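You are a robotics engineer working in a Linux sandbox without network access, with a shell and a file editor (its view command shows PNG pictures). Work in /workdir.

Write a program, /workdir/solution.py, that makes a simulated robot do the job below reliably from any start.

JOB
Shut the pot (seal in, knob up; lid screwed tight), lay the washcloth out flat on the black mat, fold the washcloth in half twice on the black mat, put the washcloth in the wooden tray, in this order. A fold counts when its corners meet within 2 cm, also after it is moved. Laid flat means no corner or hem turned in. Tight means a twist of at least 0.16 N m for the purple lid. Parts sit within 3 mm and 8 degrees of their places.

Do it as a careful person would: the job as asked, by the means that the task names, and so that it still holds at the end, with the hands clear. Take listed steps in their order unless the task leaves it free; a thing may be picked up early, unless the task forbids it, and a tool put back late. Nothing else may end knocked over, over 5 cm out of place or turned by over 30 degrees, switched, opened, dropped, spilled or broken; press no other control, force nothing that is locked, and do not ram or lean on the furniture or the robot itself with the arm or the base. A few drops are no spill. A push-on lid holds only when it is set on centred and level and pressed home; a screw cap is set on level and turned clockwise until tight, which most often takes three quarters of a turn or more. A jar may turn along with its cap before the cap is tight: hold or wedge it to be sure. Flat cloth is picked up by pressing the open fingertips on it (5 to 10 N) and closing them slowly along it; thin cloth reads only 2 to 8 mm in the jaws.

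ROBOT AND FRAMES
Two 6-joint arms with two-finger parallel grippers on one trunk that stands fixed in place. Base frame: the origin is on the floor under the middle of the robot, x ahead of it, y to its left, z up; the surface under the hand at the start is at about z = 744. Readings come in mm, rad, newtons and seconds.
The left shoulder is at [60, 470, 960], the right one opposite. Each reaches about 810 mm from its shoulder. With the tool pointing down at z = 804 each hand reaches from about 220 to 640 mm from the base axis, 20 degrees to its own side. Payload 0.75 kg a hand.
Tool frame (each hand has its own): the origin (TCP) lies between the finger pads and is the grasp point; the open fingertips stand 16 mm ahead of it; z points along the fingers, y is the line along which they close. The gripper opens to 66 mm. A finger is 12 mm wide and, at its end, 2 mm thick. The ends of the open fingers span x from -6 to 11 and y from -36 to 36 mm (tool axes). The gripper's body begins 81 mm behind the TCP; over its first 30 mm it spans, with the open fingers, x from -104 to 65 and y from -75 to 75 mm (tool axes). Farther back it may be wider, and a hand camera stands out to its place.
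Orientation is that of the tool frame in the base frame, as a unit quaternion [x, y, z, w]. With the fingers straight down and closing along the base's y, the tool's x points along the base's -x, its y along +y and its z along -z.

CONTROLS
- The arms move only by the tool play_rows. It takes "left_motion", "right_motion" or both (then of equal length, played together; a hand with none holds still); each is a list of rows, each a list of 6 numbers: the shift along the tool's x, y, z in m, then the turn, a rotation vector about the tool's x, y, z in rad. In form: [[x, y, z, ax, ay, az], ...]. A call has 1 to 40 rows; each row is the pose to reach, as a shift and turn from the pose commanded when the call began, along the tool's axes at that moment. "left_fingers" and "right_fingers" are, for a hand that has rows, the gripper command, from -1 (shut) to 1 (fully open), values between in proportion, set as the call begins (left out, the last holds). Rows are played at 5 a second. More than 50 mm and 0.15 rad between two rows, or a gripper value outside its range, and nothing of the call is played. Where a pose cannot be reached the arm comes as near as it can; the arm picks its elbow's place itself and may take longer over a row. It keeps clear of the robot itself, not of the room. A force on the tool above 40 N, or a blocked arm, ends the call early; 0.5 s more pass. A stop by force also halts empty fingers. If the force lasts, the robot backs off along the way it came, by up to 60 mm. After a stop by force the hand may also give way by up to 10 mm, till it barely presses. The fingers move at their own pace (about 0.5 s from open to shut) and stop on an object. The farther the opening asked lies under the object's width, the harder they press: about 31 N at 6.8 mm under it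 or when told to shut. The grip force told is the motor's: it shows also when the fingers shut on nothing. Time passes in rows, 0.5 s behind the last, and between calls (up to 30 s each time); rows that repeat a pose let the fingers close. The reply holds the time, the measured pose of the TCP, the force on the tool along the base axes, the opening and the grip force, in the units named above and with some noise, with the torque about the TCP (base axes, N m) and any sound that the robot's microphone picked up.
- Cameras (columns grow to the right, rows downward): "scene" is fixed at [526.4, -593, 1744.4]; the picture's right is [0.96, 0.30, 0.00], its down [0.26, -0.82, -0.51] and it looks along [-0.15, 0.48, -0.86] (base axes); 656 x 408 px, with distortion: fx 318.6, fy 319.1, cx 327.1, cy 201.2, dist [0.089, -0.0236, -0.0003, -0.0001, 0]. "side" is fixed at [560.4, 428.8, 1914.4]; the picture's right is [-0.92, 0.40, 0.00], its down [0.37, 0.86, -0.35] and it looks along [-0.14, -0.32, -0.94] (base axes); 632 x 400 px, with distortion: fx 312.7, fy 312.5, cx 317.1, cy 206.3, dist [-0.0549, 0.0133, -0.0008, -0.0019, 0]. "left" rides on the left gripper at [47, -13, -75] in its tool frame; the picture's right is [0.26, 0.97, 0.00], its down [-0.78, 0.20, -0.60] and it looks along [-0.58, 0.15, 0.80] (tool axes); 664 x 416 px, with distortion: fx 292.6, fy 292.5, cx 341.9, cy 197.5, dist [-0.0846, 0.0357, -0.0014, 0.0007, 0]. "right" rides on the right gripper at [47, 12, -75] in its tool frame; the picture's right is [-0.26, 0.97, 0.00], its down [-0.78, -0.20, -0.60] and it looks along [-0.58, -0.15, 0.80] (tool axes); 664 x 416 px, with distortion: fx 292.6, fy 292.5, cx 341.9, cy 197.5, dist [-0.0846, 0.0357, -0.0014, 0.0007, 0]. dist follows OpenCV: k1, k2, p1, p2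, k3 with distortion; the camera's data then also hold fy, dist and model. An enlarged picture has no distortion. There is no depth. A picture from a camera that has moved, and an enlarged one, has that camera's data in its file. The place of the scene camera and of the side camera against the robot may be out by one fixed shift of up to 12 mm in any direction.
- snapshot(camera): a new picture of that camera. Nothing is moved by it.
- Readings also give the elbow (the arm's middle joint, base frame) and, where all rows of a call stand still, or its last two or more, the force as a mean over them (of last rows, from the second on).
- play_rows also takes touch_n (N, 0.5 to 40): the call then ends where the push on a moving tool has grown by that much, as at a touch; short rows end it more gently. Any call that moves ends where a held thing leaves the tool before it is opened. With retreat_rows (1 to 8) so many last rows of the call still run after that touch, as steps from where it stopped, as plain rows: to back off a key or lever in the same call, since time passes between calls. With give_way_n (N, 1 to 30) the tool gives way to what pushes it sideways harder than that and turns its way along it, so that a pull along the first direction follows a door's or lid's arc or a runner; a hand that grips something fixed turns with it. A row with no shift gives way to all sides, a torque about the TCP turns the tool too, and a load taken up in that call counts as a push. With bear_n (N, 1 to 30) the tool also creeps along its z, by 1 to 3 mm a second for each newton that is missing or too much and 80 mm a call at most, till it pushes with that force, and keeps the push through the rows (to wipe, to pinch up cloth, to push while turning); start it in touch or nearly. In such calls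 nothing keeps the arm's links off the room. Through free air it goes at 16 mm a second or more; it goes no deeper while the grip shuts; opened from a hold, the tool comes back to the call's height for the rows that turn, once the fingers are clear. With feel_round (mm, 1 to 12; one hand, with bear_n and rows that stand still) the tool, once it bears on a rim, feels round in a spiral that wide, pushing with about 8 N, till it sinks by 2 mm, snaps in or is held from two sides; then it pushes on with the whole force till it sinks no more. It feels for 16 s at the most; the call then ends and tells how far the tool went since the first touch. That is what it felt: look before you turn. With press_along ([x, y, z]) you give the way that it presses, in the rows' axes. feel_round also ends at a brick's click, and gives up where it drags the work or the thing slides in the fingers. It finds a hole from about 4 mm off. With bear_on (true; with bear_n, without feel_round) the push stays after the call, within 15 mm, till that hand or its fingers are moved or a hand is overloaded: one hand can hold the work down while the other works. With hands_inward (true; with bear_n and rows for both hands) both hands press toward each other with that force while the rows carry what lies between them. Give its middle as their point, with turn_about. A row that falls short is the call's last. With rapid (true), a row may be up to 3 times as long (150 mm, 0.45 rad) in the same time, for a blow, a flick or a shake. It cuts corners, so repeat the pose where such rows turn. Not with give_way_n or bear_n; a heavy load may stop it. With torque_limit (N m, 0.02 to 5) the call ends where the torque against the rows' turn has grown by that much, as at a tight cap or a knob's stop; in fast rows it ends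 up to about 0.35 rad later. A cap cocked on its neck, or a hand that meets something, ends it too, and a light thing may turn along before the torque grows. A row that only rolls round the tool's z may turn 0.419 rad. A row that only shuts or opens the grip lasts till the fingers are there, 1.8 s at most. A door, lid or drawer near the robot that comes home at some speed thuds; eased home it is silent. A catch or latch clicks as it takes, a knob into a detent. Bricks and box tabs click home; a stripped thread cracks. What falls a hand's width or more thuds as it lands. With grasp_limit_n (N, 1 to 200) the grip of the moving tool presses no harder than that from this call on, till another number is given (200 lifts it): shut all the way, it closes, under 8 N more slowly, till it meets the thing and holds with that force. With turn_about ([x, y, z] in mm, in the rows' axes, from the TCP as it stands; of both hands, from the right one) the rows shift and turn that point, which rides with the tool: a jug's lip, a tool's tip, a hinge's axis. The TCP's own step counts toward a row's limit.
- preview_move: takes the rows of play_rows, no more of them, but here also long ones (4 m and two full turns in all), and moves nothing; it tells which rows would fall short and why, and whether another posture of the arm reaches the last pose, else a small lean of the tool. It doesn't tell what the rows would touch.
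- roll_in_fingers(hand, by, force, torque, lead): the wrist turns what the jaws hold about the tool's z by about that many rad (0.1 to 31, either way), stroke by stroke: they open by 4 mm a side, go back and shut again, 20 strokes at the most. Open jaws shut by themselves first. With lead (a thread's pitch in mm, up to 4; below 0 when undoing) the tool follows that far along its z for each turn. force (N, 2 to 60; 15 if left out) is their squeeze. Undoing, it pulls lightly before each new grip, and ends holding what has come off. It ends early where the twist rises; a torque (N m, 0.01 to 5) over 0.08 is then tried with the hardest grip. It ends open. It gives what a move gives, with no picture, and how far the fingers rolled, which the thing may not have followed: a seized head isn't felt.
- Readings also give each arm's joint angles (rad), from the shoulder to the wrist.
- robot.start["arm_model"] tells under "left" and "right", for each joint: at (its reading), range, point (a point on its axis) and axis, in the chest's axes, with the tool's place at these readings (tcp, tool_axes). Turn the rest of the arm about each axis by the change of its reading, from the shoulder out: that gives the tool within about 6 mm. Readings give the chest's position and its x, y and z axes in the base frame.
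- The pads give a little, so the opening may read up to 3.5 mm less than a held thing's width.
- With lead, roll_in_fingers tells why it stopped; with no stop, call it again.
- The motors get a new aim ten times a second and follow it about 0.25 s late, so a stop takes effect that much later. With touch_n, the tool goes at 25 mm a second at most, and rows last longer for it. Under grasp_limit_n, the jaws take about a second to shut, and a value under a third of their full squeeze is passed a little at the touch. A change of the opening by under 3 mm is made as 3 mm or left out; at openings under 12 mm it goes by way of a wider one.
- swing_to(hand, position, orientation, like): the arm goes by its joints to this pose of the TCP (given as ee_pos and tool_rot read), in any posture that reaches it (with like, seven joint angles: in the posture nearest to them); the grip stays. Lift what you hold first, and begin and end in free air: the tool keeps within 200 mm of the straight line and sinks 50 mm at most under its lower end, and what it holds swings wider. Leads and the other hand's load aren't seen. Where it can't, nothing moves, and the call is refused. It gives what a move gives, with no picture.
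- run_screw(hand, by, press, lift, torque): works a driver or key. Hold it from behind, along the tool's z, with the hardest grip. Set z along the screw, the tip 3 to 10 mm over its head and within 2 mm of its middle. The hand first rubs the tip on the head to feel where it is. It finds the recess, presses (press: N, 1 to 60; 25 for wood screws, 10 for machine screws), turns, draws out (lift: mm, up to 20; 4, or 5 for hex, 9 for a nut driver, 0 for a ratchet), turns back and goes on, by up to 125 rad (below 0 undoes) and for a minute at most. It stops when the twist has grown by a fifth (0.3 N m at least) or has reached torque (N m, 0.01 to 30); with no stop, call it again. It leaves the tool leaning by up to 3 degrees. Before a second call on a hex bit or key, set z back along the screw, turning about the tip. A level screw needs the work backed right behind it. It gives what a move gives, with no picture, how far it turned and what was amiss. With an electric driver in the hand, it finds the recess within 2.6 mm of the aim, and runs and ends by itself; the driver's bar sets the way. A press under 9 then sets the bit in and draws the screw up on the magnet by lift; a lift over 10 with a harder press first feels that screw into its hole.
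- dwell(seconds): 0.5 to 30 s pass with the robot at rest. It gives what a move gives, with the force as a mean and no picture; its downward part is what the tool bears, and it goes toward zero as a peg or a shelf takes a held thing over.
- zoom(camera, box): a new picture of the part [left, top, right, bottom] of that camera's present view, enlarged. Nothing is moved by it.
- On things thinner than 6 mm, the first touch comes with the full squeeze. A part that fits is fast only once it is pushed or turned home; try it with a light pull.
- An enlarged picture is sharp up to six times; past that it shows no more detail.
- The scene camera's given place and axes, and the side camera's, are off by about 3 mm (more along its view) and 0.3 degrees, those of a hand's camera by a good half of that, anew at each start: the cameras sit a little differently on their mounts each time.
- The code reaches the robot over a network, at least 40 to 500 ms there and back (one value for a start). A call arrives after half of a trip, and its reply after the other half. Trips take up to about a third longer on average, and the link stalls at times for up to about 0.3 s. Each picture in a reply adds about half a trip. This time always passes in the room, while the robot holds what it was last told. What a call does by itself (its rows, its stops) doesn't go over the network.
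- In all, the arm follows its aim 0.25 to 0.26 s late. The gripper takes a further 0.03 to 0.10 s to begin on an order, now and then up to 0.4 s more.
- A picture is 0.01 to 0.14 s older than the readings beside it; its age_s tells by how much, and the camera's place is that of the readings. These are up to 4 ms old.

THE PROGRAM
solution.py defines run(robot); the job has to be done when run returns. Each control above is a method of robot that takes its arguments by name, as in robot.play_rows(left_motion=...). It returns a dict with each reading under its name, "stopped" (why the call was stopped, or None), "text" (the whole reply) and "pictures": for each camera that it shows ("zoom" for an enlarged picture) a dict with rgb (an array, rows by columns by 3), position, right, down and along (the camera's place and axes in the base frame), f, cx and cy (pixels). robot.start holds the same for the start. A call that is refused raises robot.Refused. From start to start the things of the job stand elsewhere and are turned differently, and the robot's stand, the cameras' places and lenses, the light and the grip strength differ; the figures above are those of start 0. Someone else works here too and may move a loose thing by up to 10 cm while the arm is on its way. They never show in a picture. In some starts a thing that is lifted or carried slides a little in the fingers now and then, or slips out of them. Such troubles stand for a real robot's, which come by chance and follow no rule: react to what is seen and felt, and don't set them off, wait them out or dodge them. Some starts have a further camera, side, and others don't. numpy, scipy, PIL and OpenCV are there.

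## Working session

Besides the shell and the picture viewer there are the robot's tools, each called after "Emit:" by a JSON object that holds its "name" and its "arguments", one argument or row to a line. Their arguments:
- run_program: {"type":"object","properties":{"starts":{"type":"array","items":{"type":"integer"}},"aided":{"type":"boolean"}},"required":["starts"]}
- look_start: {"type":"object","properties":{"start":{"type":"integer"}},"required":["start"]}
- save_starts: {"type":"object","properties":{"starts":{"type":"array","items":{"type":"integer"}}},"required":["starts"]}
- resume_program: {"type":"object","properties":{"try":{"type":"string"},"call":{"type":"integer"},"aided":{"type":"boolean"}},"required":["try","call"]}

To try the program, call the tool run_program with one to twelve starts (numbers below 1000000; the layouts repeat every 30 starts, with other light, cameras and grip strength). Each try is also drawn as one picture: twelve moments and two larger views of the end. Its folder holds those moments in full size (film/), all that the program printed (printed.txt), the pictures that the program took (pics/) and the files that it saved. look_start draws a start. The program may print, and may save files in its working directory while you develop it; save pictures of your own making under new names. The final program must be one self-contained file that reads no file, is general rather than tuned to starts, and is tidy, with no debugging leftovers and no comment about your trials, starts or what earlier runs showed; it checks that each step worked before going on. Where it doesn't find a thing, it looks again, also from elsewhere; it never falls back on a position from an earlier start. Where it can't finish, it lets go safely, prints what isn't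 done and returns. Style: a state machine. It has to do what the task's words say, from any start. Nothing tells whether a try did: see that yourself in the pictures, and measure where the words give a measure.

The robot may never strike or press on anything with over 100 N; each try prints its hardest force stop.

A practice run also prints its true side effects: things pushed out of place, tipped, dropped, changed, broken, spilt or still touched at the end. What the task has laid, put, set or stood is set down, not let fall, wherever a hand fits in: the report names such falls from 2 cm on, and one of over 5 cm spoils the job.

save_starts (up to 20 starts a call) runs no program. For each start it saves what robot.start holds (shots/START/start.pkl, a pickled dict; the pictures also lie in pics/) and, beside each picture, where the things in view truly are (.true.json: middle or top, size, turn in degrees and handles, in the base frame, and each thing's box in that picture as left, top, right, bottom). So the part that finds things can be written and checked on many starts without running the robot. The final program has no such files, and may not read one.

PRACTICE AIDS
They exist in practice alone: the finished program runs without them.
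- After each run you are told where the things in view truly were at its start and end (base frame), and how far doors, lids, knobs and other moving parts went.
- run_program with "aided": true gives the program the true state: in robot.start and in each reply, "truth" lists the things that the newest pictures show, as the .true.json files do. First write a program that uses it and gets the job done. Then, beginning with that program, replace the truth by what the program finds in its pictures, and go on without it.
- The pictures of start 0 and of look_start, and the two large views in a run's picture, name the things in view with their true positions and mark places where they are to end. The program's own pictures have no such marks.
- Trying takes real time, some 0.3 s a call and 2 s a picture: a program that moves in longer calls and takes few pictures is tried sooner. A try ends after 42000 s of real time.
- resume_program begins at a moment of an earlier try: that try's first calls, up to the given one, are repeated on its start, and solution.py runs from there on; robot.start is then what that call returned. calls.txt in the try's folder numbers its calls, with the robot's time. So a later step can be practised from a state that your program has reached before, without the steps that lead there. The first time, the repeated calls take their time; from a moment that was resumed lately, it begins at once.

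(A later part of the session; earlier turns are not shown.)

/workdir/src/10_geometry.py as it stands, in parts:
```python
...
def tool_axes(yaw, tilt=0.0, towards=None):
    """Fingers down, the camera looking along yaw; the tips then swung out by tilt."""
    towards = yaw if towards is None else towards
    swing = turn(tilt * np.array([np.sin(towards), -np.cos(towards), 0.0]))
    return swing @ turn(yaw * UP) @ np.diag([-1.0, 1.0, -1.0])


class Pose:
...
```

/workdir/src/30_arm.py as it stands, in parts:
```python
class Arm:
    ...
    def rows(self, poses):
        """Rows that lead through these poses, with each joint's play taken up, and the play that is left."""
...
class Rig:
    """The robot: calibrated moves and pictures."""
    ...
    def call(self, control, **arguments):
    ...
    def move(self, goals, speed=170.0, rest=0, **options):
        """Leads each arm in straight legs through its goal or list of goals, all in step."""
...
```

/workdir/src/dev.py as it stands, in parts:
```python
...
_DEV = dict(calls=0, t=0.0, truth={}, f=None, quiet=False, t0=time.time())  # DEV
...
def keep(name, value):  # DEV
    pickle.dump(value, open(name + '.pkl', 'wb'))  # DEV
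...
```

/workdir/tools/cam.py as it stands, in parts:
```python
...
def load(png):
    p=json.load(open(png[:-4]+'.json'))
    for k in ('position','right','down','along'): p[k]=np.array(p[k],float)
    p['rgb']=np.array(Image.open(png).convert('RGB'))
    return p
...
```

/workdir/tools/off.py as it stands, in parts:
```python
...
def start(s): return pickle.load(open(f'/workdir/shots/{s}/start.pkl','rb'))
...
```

View /workdir/runs/030_start17/film.png

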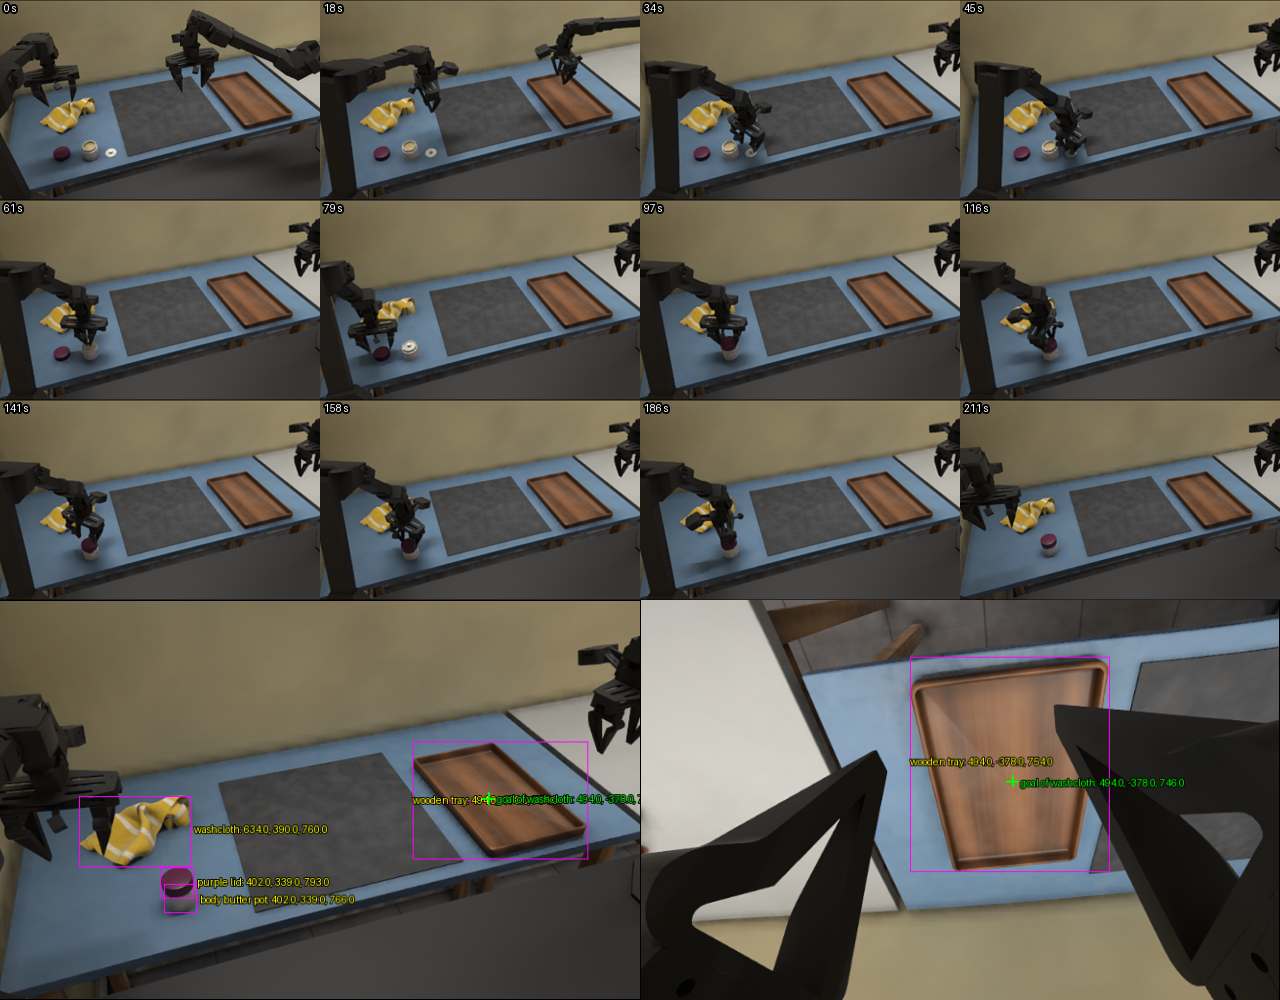

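```bash
cd /workdir
grep -A1 "stopped:" runs/030_start17/log.txt | cut -c1-600; cat exp/hyst.py | head -30; python3 - <<'E'
import pickle,numpy as np
np.set_printoptions(precision=1,suppress=True,linewidth=200)
for r in pickle.load(open('/workdir/runs/030_start17/lags.pkl','rb')): print(r['n'],r['bad'],r['rows'],r['rest'],'dlag',(r['new']-r['old'])*1e3,'e',r['e']*1e3)
E
```

```text
[135 189s]    stopped: stopped in row 6 (left hand): the force on the tool passed its limit at 51 N (the readings are from after the stop); the commanded pose is now the measured one
[135 189s]    told: {'stopped in row 6 (left hand)': 'the force on the tool passed its limit at 51 N (the readings are from after the stop); the commanded pose is now the measured one'}
def run(robot):
    b=Bot(robot); rng=np.random.default_rng(2); data=[]
    b.go({'left':([400,300,900],ori(-25)),'right':([400,-300,900],ori(25))},hold=2)
    cmd={h:b.pose(h) for h in SH}; c0=dict(cmd)
    for i in range(70):
        sc=[1,.15,.05,.4][i%4] if i<60 else 0.02
        args={}
        for h in SH:
            p,R=cmd[h]
            if i%4==0 and i<60: q=c0[h][0]+rng.uniform(-70,70,3); Q=rv(rng.uniform(-.3,.3,3))@c0[h][1]
            else: q=p+rng.uniform(-40,40,3)*sc; Q=rv(rng.uniform(-.2,.2,3)*sc)@R
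            n=b.steps((p,R),(q,Q),30); L=b.line((p,R),(q,Q),n); L+=[L[-1]]*(9-n)
            L=L if i%4==0 else L[:4]
            args[h+'_motion']=[[float(x) for x in np.r_[R.T@(a-p)/1000,Rot.from_matrix(R.T@A).as_rotvec()]] for a,A in L]
            cmd[h]=L[-1]
        r=b.take(robot.play_rows(**args))
        data.append(dict(cmd=dict(cmd),r={k:v for k,v in r.items() if k!='truth'}))
    pickle.dump(dict(data=data,model=robot.start['arm_model'],chest=robot.start['chest position']),open('hy.pkl','wb'))
85 True 3 0 dlag [  0.2 -21.  -13.   -1.6   6.4   4.8] e [-0.4  1.  -1.8  0.3 -9.2  9.4]
86 False 20 1 dlag [ 0.4 21.  13.   1.6 -6.4 -4.8] e [ 0.9  2.1  3.2 -1.1  5.  -2.4]
87 False 5 2 dlag [ 0.1  0.   0.  -1.5  0.  -0. ] e [ 1.   0.4 -5.9 -1.5  4.9  3.9]
89 True 6 2 dlag [-0.1  0.   0.   1.5  6.4  0. ] e [ 0.4 33.3 21.6 -0.6  0.6  0.7]
106 True 4 1 dlag [ -0.5 -21.  -13.   -1.6   0.    4.8] e [ -9.3   4.6   7.1   5.6  -4.8 -19.6]
108 False 3 0 dlag [-0.   0.   0.   0.2  0.  -1. ] e [ 0.4  0.4  2.5 -1.5 -4.   1.1]
109 False 36 1 dlag [-1.8 21.  13.   1.4 -6.4 -3.8] e [   -6.7    31.2    12.4    23.2   -46.9 -2422.7]
110 False 23 2 dlag [ 2.4  0.   0.  -1.6  0.  -0. ] e [  0.5   9.4   2.9  -1.3  -2.  -10.9]
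112 True 6 2 dlag [0.  0.  0.  1.6 0.  0. ] e [-1.8 32.7 21.4  4.9  2.2 -5.3]
129 True 4 1 dlag [ -0.5 -21.  -13.   -1.6   5.4   4.8] e [ -3.1   8.6   7.    8.2  -4.5 -41.3]
131 False 3 0 dlag [-0.   0.   0.   0.7  1.  -3.1] e [ 1.5 -2.5  3.  -3.5 -3.   3.5]
132 False 36 1 dlag [-0.9 21.  13.   0.5 -6.4 -1.7] e [   -7.8    37.3    -2.8    17.6   -17.1 -2422.3]
133 False 23 2 dlag [ 1.4  0.   0.  -1.2  0.  -0. ] e [ 15.7  23.5   3.5  -0.   11.1 -19.3]
135 True 6 2 dlag [0.  0.  0.  1.6 6.4 0. ] e [ 1.2 35.1 23.4  0.3  4.6  5.2]
152 True 4 1 dlag [ -0.5 -21.  -13.   -1.6  -6.4   4.8] e [ 1.  34.5 33.1 -2.2 10.2 -5.9]
154 False 3 0 dlag [-0.   0.   0.   0.5  6.4 -2.3] e [ 0.8 -0.6 -4.9 -3.9 -2.7  2.9]
156 False 20 0 dlag [ 0.5  0.   0.  -0.5  0.  -2.5] e [ 4.4  9.4 -6.2  1.2  5.3 -3.8]
```

```bash
cd /workdir && cat > exp/n1.py <<'E'
def main(robot):
    _DEV['robot']=robot; rig=Rig(robot); L,R=rig.arms; D=[]
    def rec(r,tag): D.append((tag,{k:v for k,v in r.items() if k.startswith(('left_','right_'))}))
    rig.move({L:Pose([380,330,900],tool_axes(-.3)),R:Pose([420,-150,900],tool_axes(.6))},rest=2)
    for i in range(10): rec(rig.call('dwell',seconds=.5),'dwell'); p=rig.call('snapshot',camera='left')['pictures']['left']; D.append(('pic',{k:v for k,v in p.items() if k!='rgb'})) if i<4 else 0
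    for ax,amp in ((2,.003),(0,.001),(1,.0007)):
      for sg in (1,-1,1):
        for i in range(9):
            row=[0.]*6; row[ax]=sg*amp
            rec(rig.call('play_rows',left_motion=[row]*2,right_motion=[row]*2),row)
    keep('noise',(D,robot.start['arm_model']))
E
./mk exp/base.py exp/n1.py
```

```text
(no output)
```

Emit:
{"name": "run_program", "arguments": {
  "starts": [17,5]
}}

```text
start 17: the program ran to its end; ended at 100 s after 102 calls; force stops 0; side effects: none; picture: runs/031_start17/film.png
truly, at the start (base frame, mm): body butter pot middle [381.0, 340.0, 766.0], turned 1.0 degrees; white seal middle [367.0, 270.0, 746.0], turned -107.0 degrees; purple lid middle [412.0, 439.0, 750.0], turned 103.0 degrees; washcloth middle [634.0, 390.0, 760.0], its own corners [[635.0, 375.0, 741.0], [657.0, 295.0, 741.0], [556.0, 441.0, 741.0], [628.0, 523.0, 742.0]], 27% lying open; black mat top [540.0, 0.0, 744.0], turned -90.0 degrees; cloth tray top [494.0, -378.0, 746.0], turned -89.0 degrees
truly, at the end (base frame, mm): body butter pot middle [381.0, 340.0, 766.0], turned 1.0 degrees; white seal middle [367.0, 270.0, 746.0], turned -107.0 degrees; purple lid middle [412.0, 439.0, 750.0], turned 103.0 degrees; washcloth middle [634.0, 390.0, 760.0], its own corners [[635.0, 375.0, 741.0], [657.0, 295.0, 741.0], [556.0, 441.0, 741.0], [628.0, 523.0, 742.0]], 27% lying open; black mat top [540.0, 0.0, 744.0], turned -90.0 degrees; cloth tray top [494.0, -378.0, 746.0], turned -89.0 degrees; wooden tray middle [494.0, -378.0, 754.0], turned -89.0 degrees

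start 5: the program ran to its end; ended at 103 s after 102 calls; force stops 0; side effects: none; picture: runs/031_start5/film.png
truly, at the start (base frame, mm): body butter pot middle [383.0, 323.0, 766.0], turned -111.0 degrees; white seal middle [490.0, 378.0, 746.0], turned 61.0 degrees; purple lid middle [498.0, 569.0, 750.0], turned 11.0 degrees; washcloth middle [660.0, 394.0, 758.0], its own corners [[692.0, 398.0, 742.0], [716.0, 312.0, 741.0], [614.0, 452.0, 741.0], [624.0, 522.0, 741.0]], 30% lying open; black mat top [590.0, 50.0, 744.0], turned -90.0 degrees; cloth tray top [661.0, -351.0, 746.0], turned -107.0 degrees
truly, at the end (base frame, mm): body butter pot middle [383.0, 323.0, 766.0], turned -111.0 degrees; white seal middle [490.0, 378.0, 746.0], turned 61.0 degrees; purple lid middle [498.0, 569.0, 750.0], turned 11.0 degrees; washcloth middle [660.0, 394.0, 758.0], its own corners [[692.0, 398.0, 742.0], [716.0, 312.0, 741.0], [614.0, 452.0, 741.0], [624.0, 522.0, 741.0]], 30% lying open; black mat top [590.0, 50.0, 744.0], turned -90.0 degrees; cloth tray top [661.0, -351.0, 746.0], turned -107.0 degrees; wooden tray middle [661.0, -351.0, 754.0], turned -107.0 degrees
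```

```bash
cd /workdir && python3 - <<'E'
import pickle,numpy as np
from scipy.spatial.transform import Rotation as Ro
np.set_printoptions(precision=2,suppress=True,linewidth=200)
import matplotlib
E
python3 - <<'E'
import pickle,numpy as np
from scipy.spatial.transform import Rotation as Ro
np.set_printoptions(precision=2,suppress=True,linewidth=200)
for s in (17,5):
    D,m=pickle.load(open(f'/workdir/runs/031_start{s}/noise.pkl','rb'))
    dw=[r for t,r in D if t=='dwell']; print(dw[0]['left_tool_rot'],dw[0]['left_joint angles'],list(dw[0])[:12])
    for k in ('left_ee_pos','left_moment','left_force','left_opening'): print(k,np.std([r[k] for r in dw],0))
    print('rot mrad',Ro.from_quat([r['left_tool_rot'] for r in dw]).__mul__(Ro.from_quat(dw[0]['left_tool_rot']).inv()).as_rotvec().std(0)*1e3,'joints mrad',np.std([r['left_joint angles'] for r in dw],0)*1e3)
    pics=[r for t,r in D if t=='pic']; print('pic',np.std([r['position'] for r in pics],0),np.std([r['along'] for r in pics],0)*1e3,pics[0]['along'])
    mv=[(t,r) for t,r in D if not isinstance(t,str)]
    for h in ('left','right'):
        R=Ro.from_quat(dw[0][h+'_tool_rot']).as_matrix(); p=np.array([dw[-1][h+'_ee_pos']]+[r[h+'_ee_pos'] for t,r in mv]); d=np.diff(p,axis=0)@R
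        for b,ax in enumerate((2,0,1)): print(h,ax,' '.join('%.1f'%x for x in d[27*b:27*b+27,ax]))
E
```

```text
[0.149, 0.989, 0.001, -0.001] [0.408, 0.112, 0.0, 1.997, -0.002, 1.038, 0.112] ['left_ee_pos', 'left_tool_rot', 'left_force', 'left_mean force', 'left_moment', 'left_opening', 'left_gripper_force', 'left_joint angles', 'left_elbow', 'right_ee_pos', 'right_tool_rot', 'right_force']
left_ee_pos [0.37 0.14 0.46]
left_moment [0.02 0.02 0.02]
left_force [0.64 0.2  0.35]
left_opening 0.0
rot mrad [1.06 1.47 0.  ] joints mrad [0.98 0.49 0.   1.2  0.   0.46 0.  ]
pic [0.12 0.08 0.29] [0.46 0.22 0.38] [ 0.59 -0.02 -0.8 ]
left 2 0.2 3.1 3.0 3.2 2.9 3.2 3.1 2.1 3.4 0.0 0.2 -0.3 -0.8 -2.9 -3.7 -3.5 -2.2 -3.0 -0.5 0.1 0.3 1.8 2.5 3.3 3.2 3.2 2.9
left 0 1.0 1.3 1.5 2.1 1.5 0.5 1.2 0.5 1.0 0.1 -0.2 -0.1 -0.1 -0.2 -2.8 -0.2 -0.7 -1.7 -0.1 0.0 0.1 0.7 1.3 1.5 0.1 1.3 1.8
left 1 0.0 0.4 0.5 0.4 0.7 0.1 0.6 0.5 0.8 0.1 0.1 -0.0 -0.8 0.0 -0.7 -1.2 -0.8 -0.8 0.0 0.0 0.5 0.7 0.5 1.1 0.4 0.6 0.7
right 2 0.7 3.0 3.0 2.7 3.2 3.2 3.0 3.0 2.5 0.3 -0.0 0.2 -0.4 -0.7 -1.5 -1.1 -2.6 -2.9 -0.3 -0.3 0.2 1.4 1.4 1.4 0.9 0.7 3.0
right 0 0.4 0.7 1.9 1.6 0.4 2.2 1.4 1.1 0.1 0.1 0.1 -0.1 -1.3 -0.6 -1.4 -2.0 -0.8 -1.6 -0.1 -0.0 0.9 1.6 1.6 1.3 1.7 1.2 1.4
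right 1 0.1 1.2 0.2 0.5 0.9 0.9 0.0 1.5 0.7 0.2 0.0 0.0 -0.3 0.1 -1.4 -0.3 -1.7 -0.1 -0.1 0.0 0.0 0.1 0.1 0.1 2.0 0.1 0.8
[0.148, 0.989, 0.002, -0.004] [0.407, 0.112, 0.0, 1.995, -0.002, 1.045, 0.11] ['left_ee_pos', 'left_tool_rot', 'left_force', 'left_mean force', 'left_moment', 'left_opening', 'left_gripper_force', 'left_joint angles', 'left_elbow', 'right_ee_pos', 'right_tool_rot', 'right_force']
left_ee_pos [0.29 0.1  0.51]
left_moment [0.02 0.04 0.02]
left_force [0.57 0.43 0.44]
left_opening 0.0
rot mrad [0.96 1.29 0.59] joints mrad [0.4 0.4 0.  0.8 0.5 0.3 0.8]
pic [0.15 0.15 0.22] [0.4  0.19 0.33] [ 0.59 -0.02 -0.81]
left 2 1.5 2.4 3.6 2.9 3.1 3.4 2.3 3.6 2.2 0.1 -0.1 -0.2 -0.5 -3.6 -2.2 -3.2 -3.7 -3.2 -0.3 0.2 0.7 1.2 3.1 2.9 2.6 3.5 3.0
left 0 0.2 1.7 2.1 0.9 1.4 1.0 1.1 0.1 2.1 0.1 0.0 -0.2 -0.7 -1.3 -1.9 -1.0 -0.6 -1.5 -0.1 -0.1 -0.0 0.3 2.0 1.2 1.5 0.4 2.3
left 1 -0.0 0.1 0.1 0.9 0.1 1.3 0.1 0.9 0.8 -0.0 0.0 0.0 -0.9 -0.1 -0.7 -0.9 -0.6 -0.6 0.0 0.0 0.1 0.0 1.5 0.0 1.1 0.8 0.1
right 2 0.1 0.7 0.6 1.1 1.7 0.9 3.8 3.1 2.6 0.3 0.1 -0.2 -0.3 -1.5 -2.0 -1.5 -1.1 -3.2 -0.5 -0.2 -0.0 0.5 2.3 1.0 1.0 2.1 2.6
right 0 1.3 1.1 1.5 1.7 0.6 0.7 1.3 1.3 1.6 0.1 -0.1 -0.1 -1.6 -0.2 -2.0 -0.8 -1.2 -1.1 -0.2 -0.1 0.1 0.1 2.2 0.5 1.0 1.6 1.5
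right 1 0.1 0.7 0.9 0.6 0.1 2.2 0.0 1.1 0.4 0.1 0.0 -0.3 0.0 -0.1 -0.7 -0.9 -1.5 -0.1 -0.1 0.1 -0.1 0.1 0.8 0.9 0.1 0.7 1.3Traceback (most recent call last):
  File "<stdin>", line 4, in <module>
ModuleNotFoundError: No module named 'matplotlib'
```

```bash
cd /workdir
grep -h "stopped:" runs/0[12]*/log.txt | sed 's/^[^s]*stopped: //; s/[0-9]\+/N/g' | sort | uniq -c | sort -rn | cut -c1-330; grep -h "told:" runs/0[012]*/log.txt | grep -v "stopped in" | sed 's/^[^t]*told: //; s/[0-9]\+/N/g' | sort | uniq -c | sort -rn | cut -c1-400 | head
```

```text
      2 [N Ns]    stopped: stopped in row N (left hand): the force on the tool passed its limit at N N (the readings are from after the stop); the commanded pose is now the measured one
      2 [N Ns]    stopped: stopped in row N (left hand): the force on the tool changed by as much as was asked; the commanded pose now lies on the row's line, as far along as the tool got
      1 [N Ns]    stopped: stopped in row N (right hand): the held thing left the tool; the commanded pose is now the measured one
      1 [N Ns]    stopped: stopped in row N (right hand): the force on the tool passed its limit at N N (the readings are from after the stop); the commanded pose is now the measured one
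      1 [N Ns]    stopped: stopped in row N (right hand): the force on the tool changed by as much as was asked; the commanded pose now lies on the row's line, as far along as the tool got
      1 [N Ns]    stopped: stopped in row N (left hand): the held thing left the tool; the commanded pose is now the measured one
     19 {'stops so far': 'N, the hardest at N N'}
      2 {'right hand out of reach, approached as far as the arm can': 'row N (row N: the arm would meet the other arm; short by N.N mm and N.N rad)'}
      2 {'left hand out of reach, approached as far as the arm can': 'row N (row N: joint N at its end (N is at the shoulder); short by N.N mm and N.N rad)'}
      1 {'right hand out of reach, approached as far as the arm can': 'row N (row N: the arm is stretched; short by N.N mm and N.N rad)'}
      1 {'left hand out of reach, approached as far as the arm can': 'row N (row N: the arm would meet the other arm; short by N.N mm and N.N rad)'}
      1 {'left hand out of reach, approached as far as the arm can': "row N (row N: the arm would meet the robot's body; short by N.N mm and N.N rad)"}
      1 {'arm_model': {'left': {'at': [N.N, -N.N, N.N, N.N, -N.N, N.N, N.N], 'range': [[-N.N, N.N], [-N.N, N.N], [N.N, N.N], [N.N, N.N], [-N.N, N.N], [-N.N, N.N], [-N.N, N.N]], 'point': [[N.N, N.N, -N.N], [N.N, N.N, N.N], [N.N, N.N, N.N], [N.N, N.N, N.N], [N.N, N.N, N.N], [N.N, N.N, N.N], [N.N, N.N, N.N]], 'axis': [[N.N, N.N, -N.N], [N.N, N.N, N.N], [N.N, N.N, N.N], [N.N, N.N, N.N], [-N.N, N.N, N.
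      1 {'arm_model': {'left': {'at': [N.N, -N.N, N.N, N.N, -N.N, N.N, N.N], 'range': [[-N.N, N.N], [-N.N, N.N], [N.N, N.N], [N.N, N.N], [-N.N, N.N], [-N.N, N.N], [-N.N, N.N]], 'point': [[N.N, N.N, -N.N], [N.N, N.N, N.N], [N.N, N.N, N.N], [N.N, N.N, N.N], [N.N, N.N, N.N], [N.N, N.N, N.N], [N.N, N.N, N.N]], 'axis': [[N.N, N.N, -N.N], [N.N, N.N, N.N], [N.N, N.N, N.N], [N.N, N.N, N.N], [-N.N, N.N, -N
```

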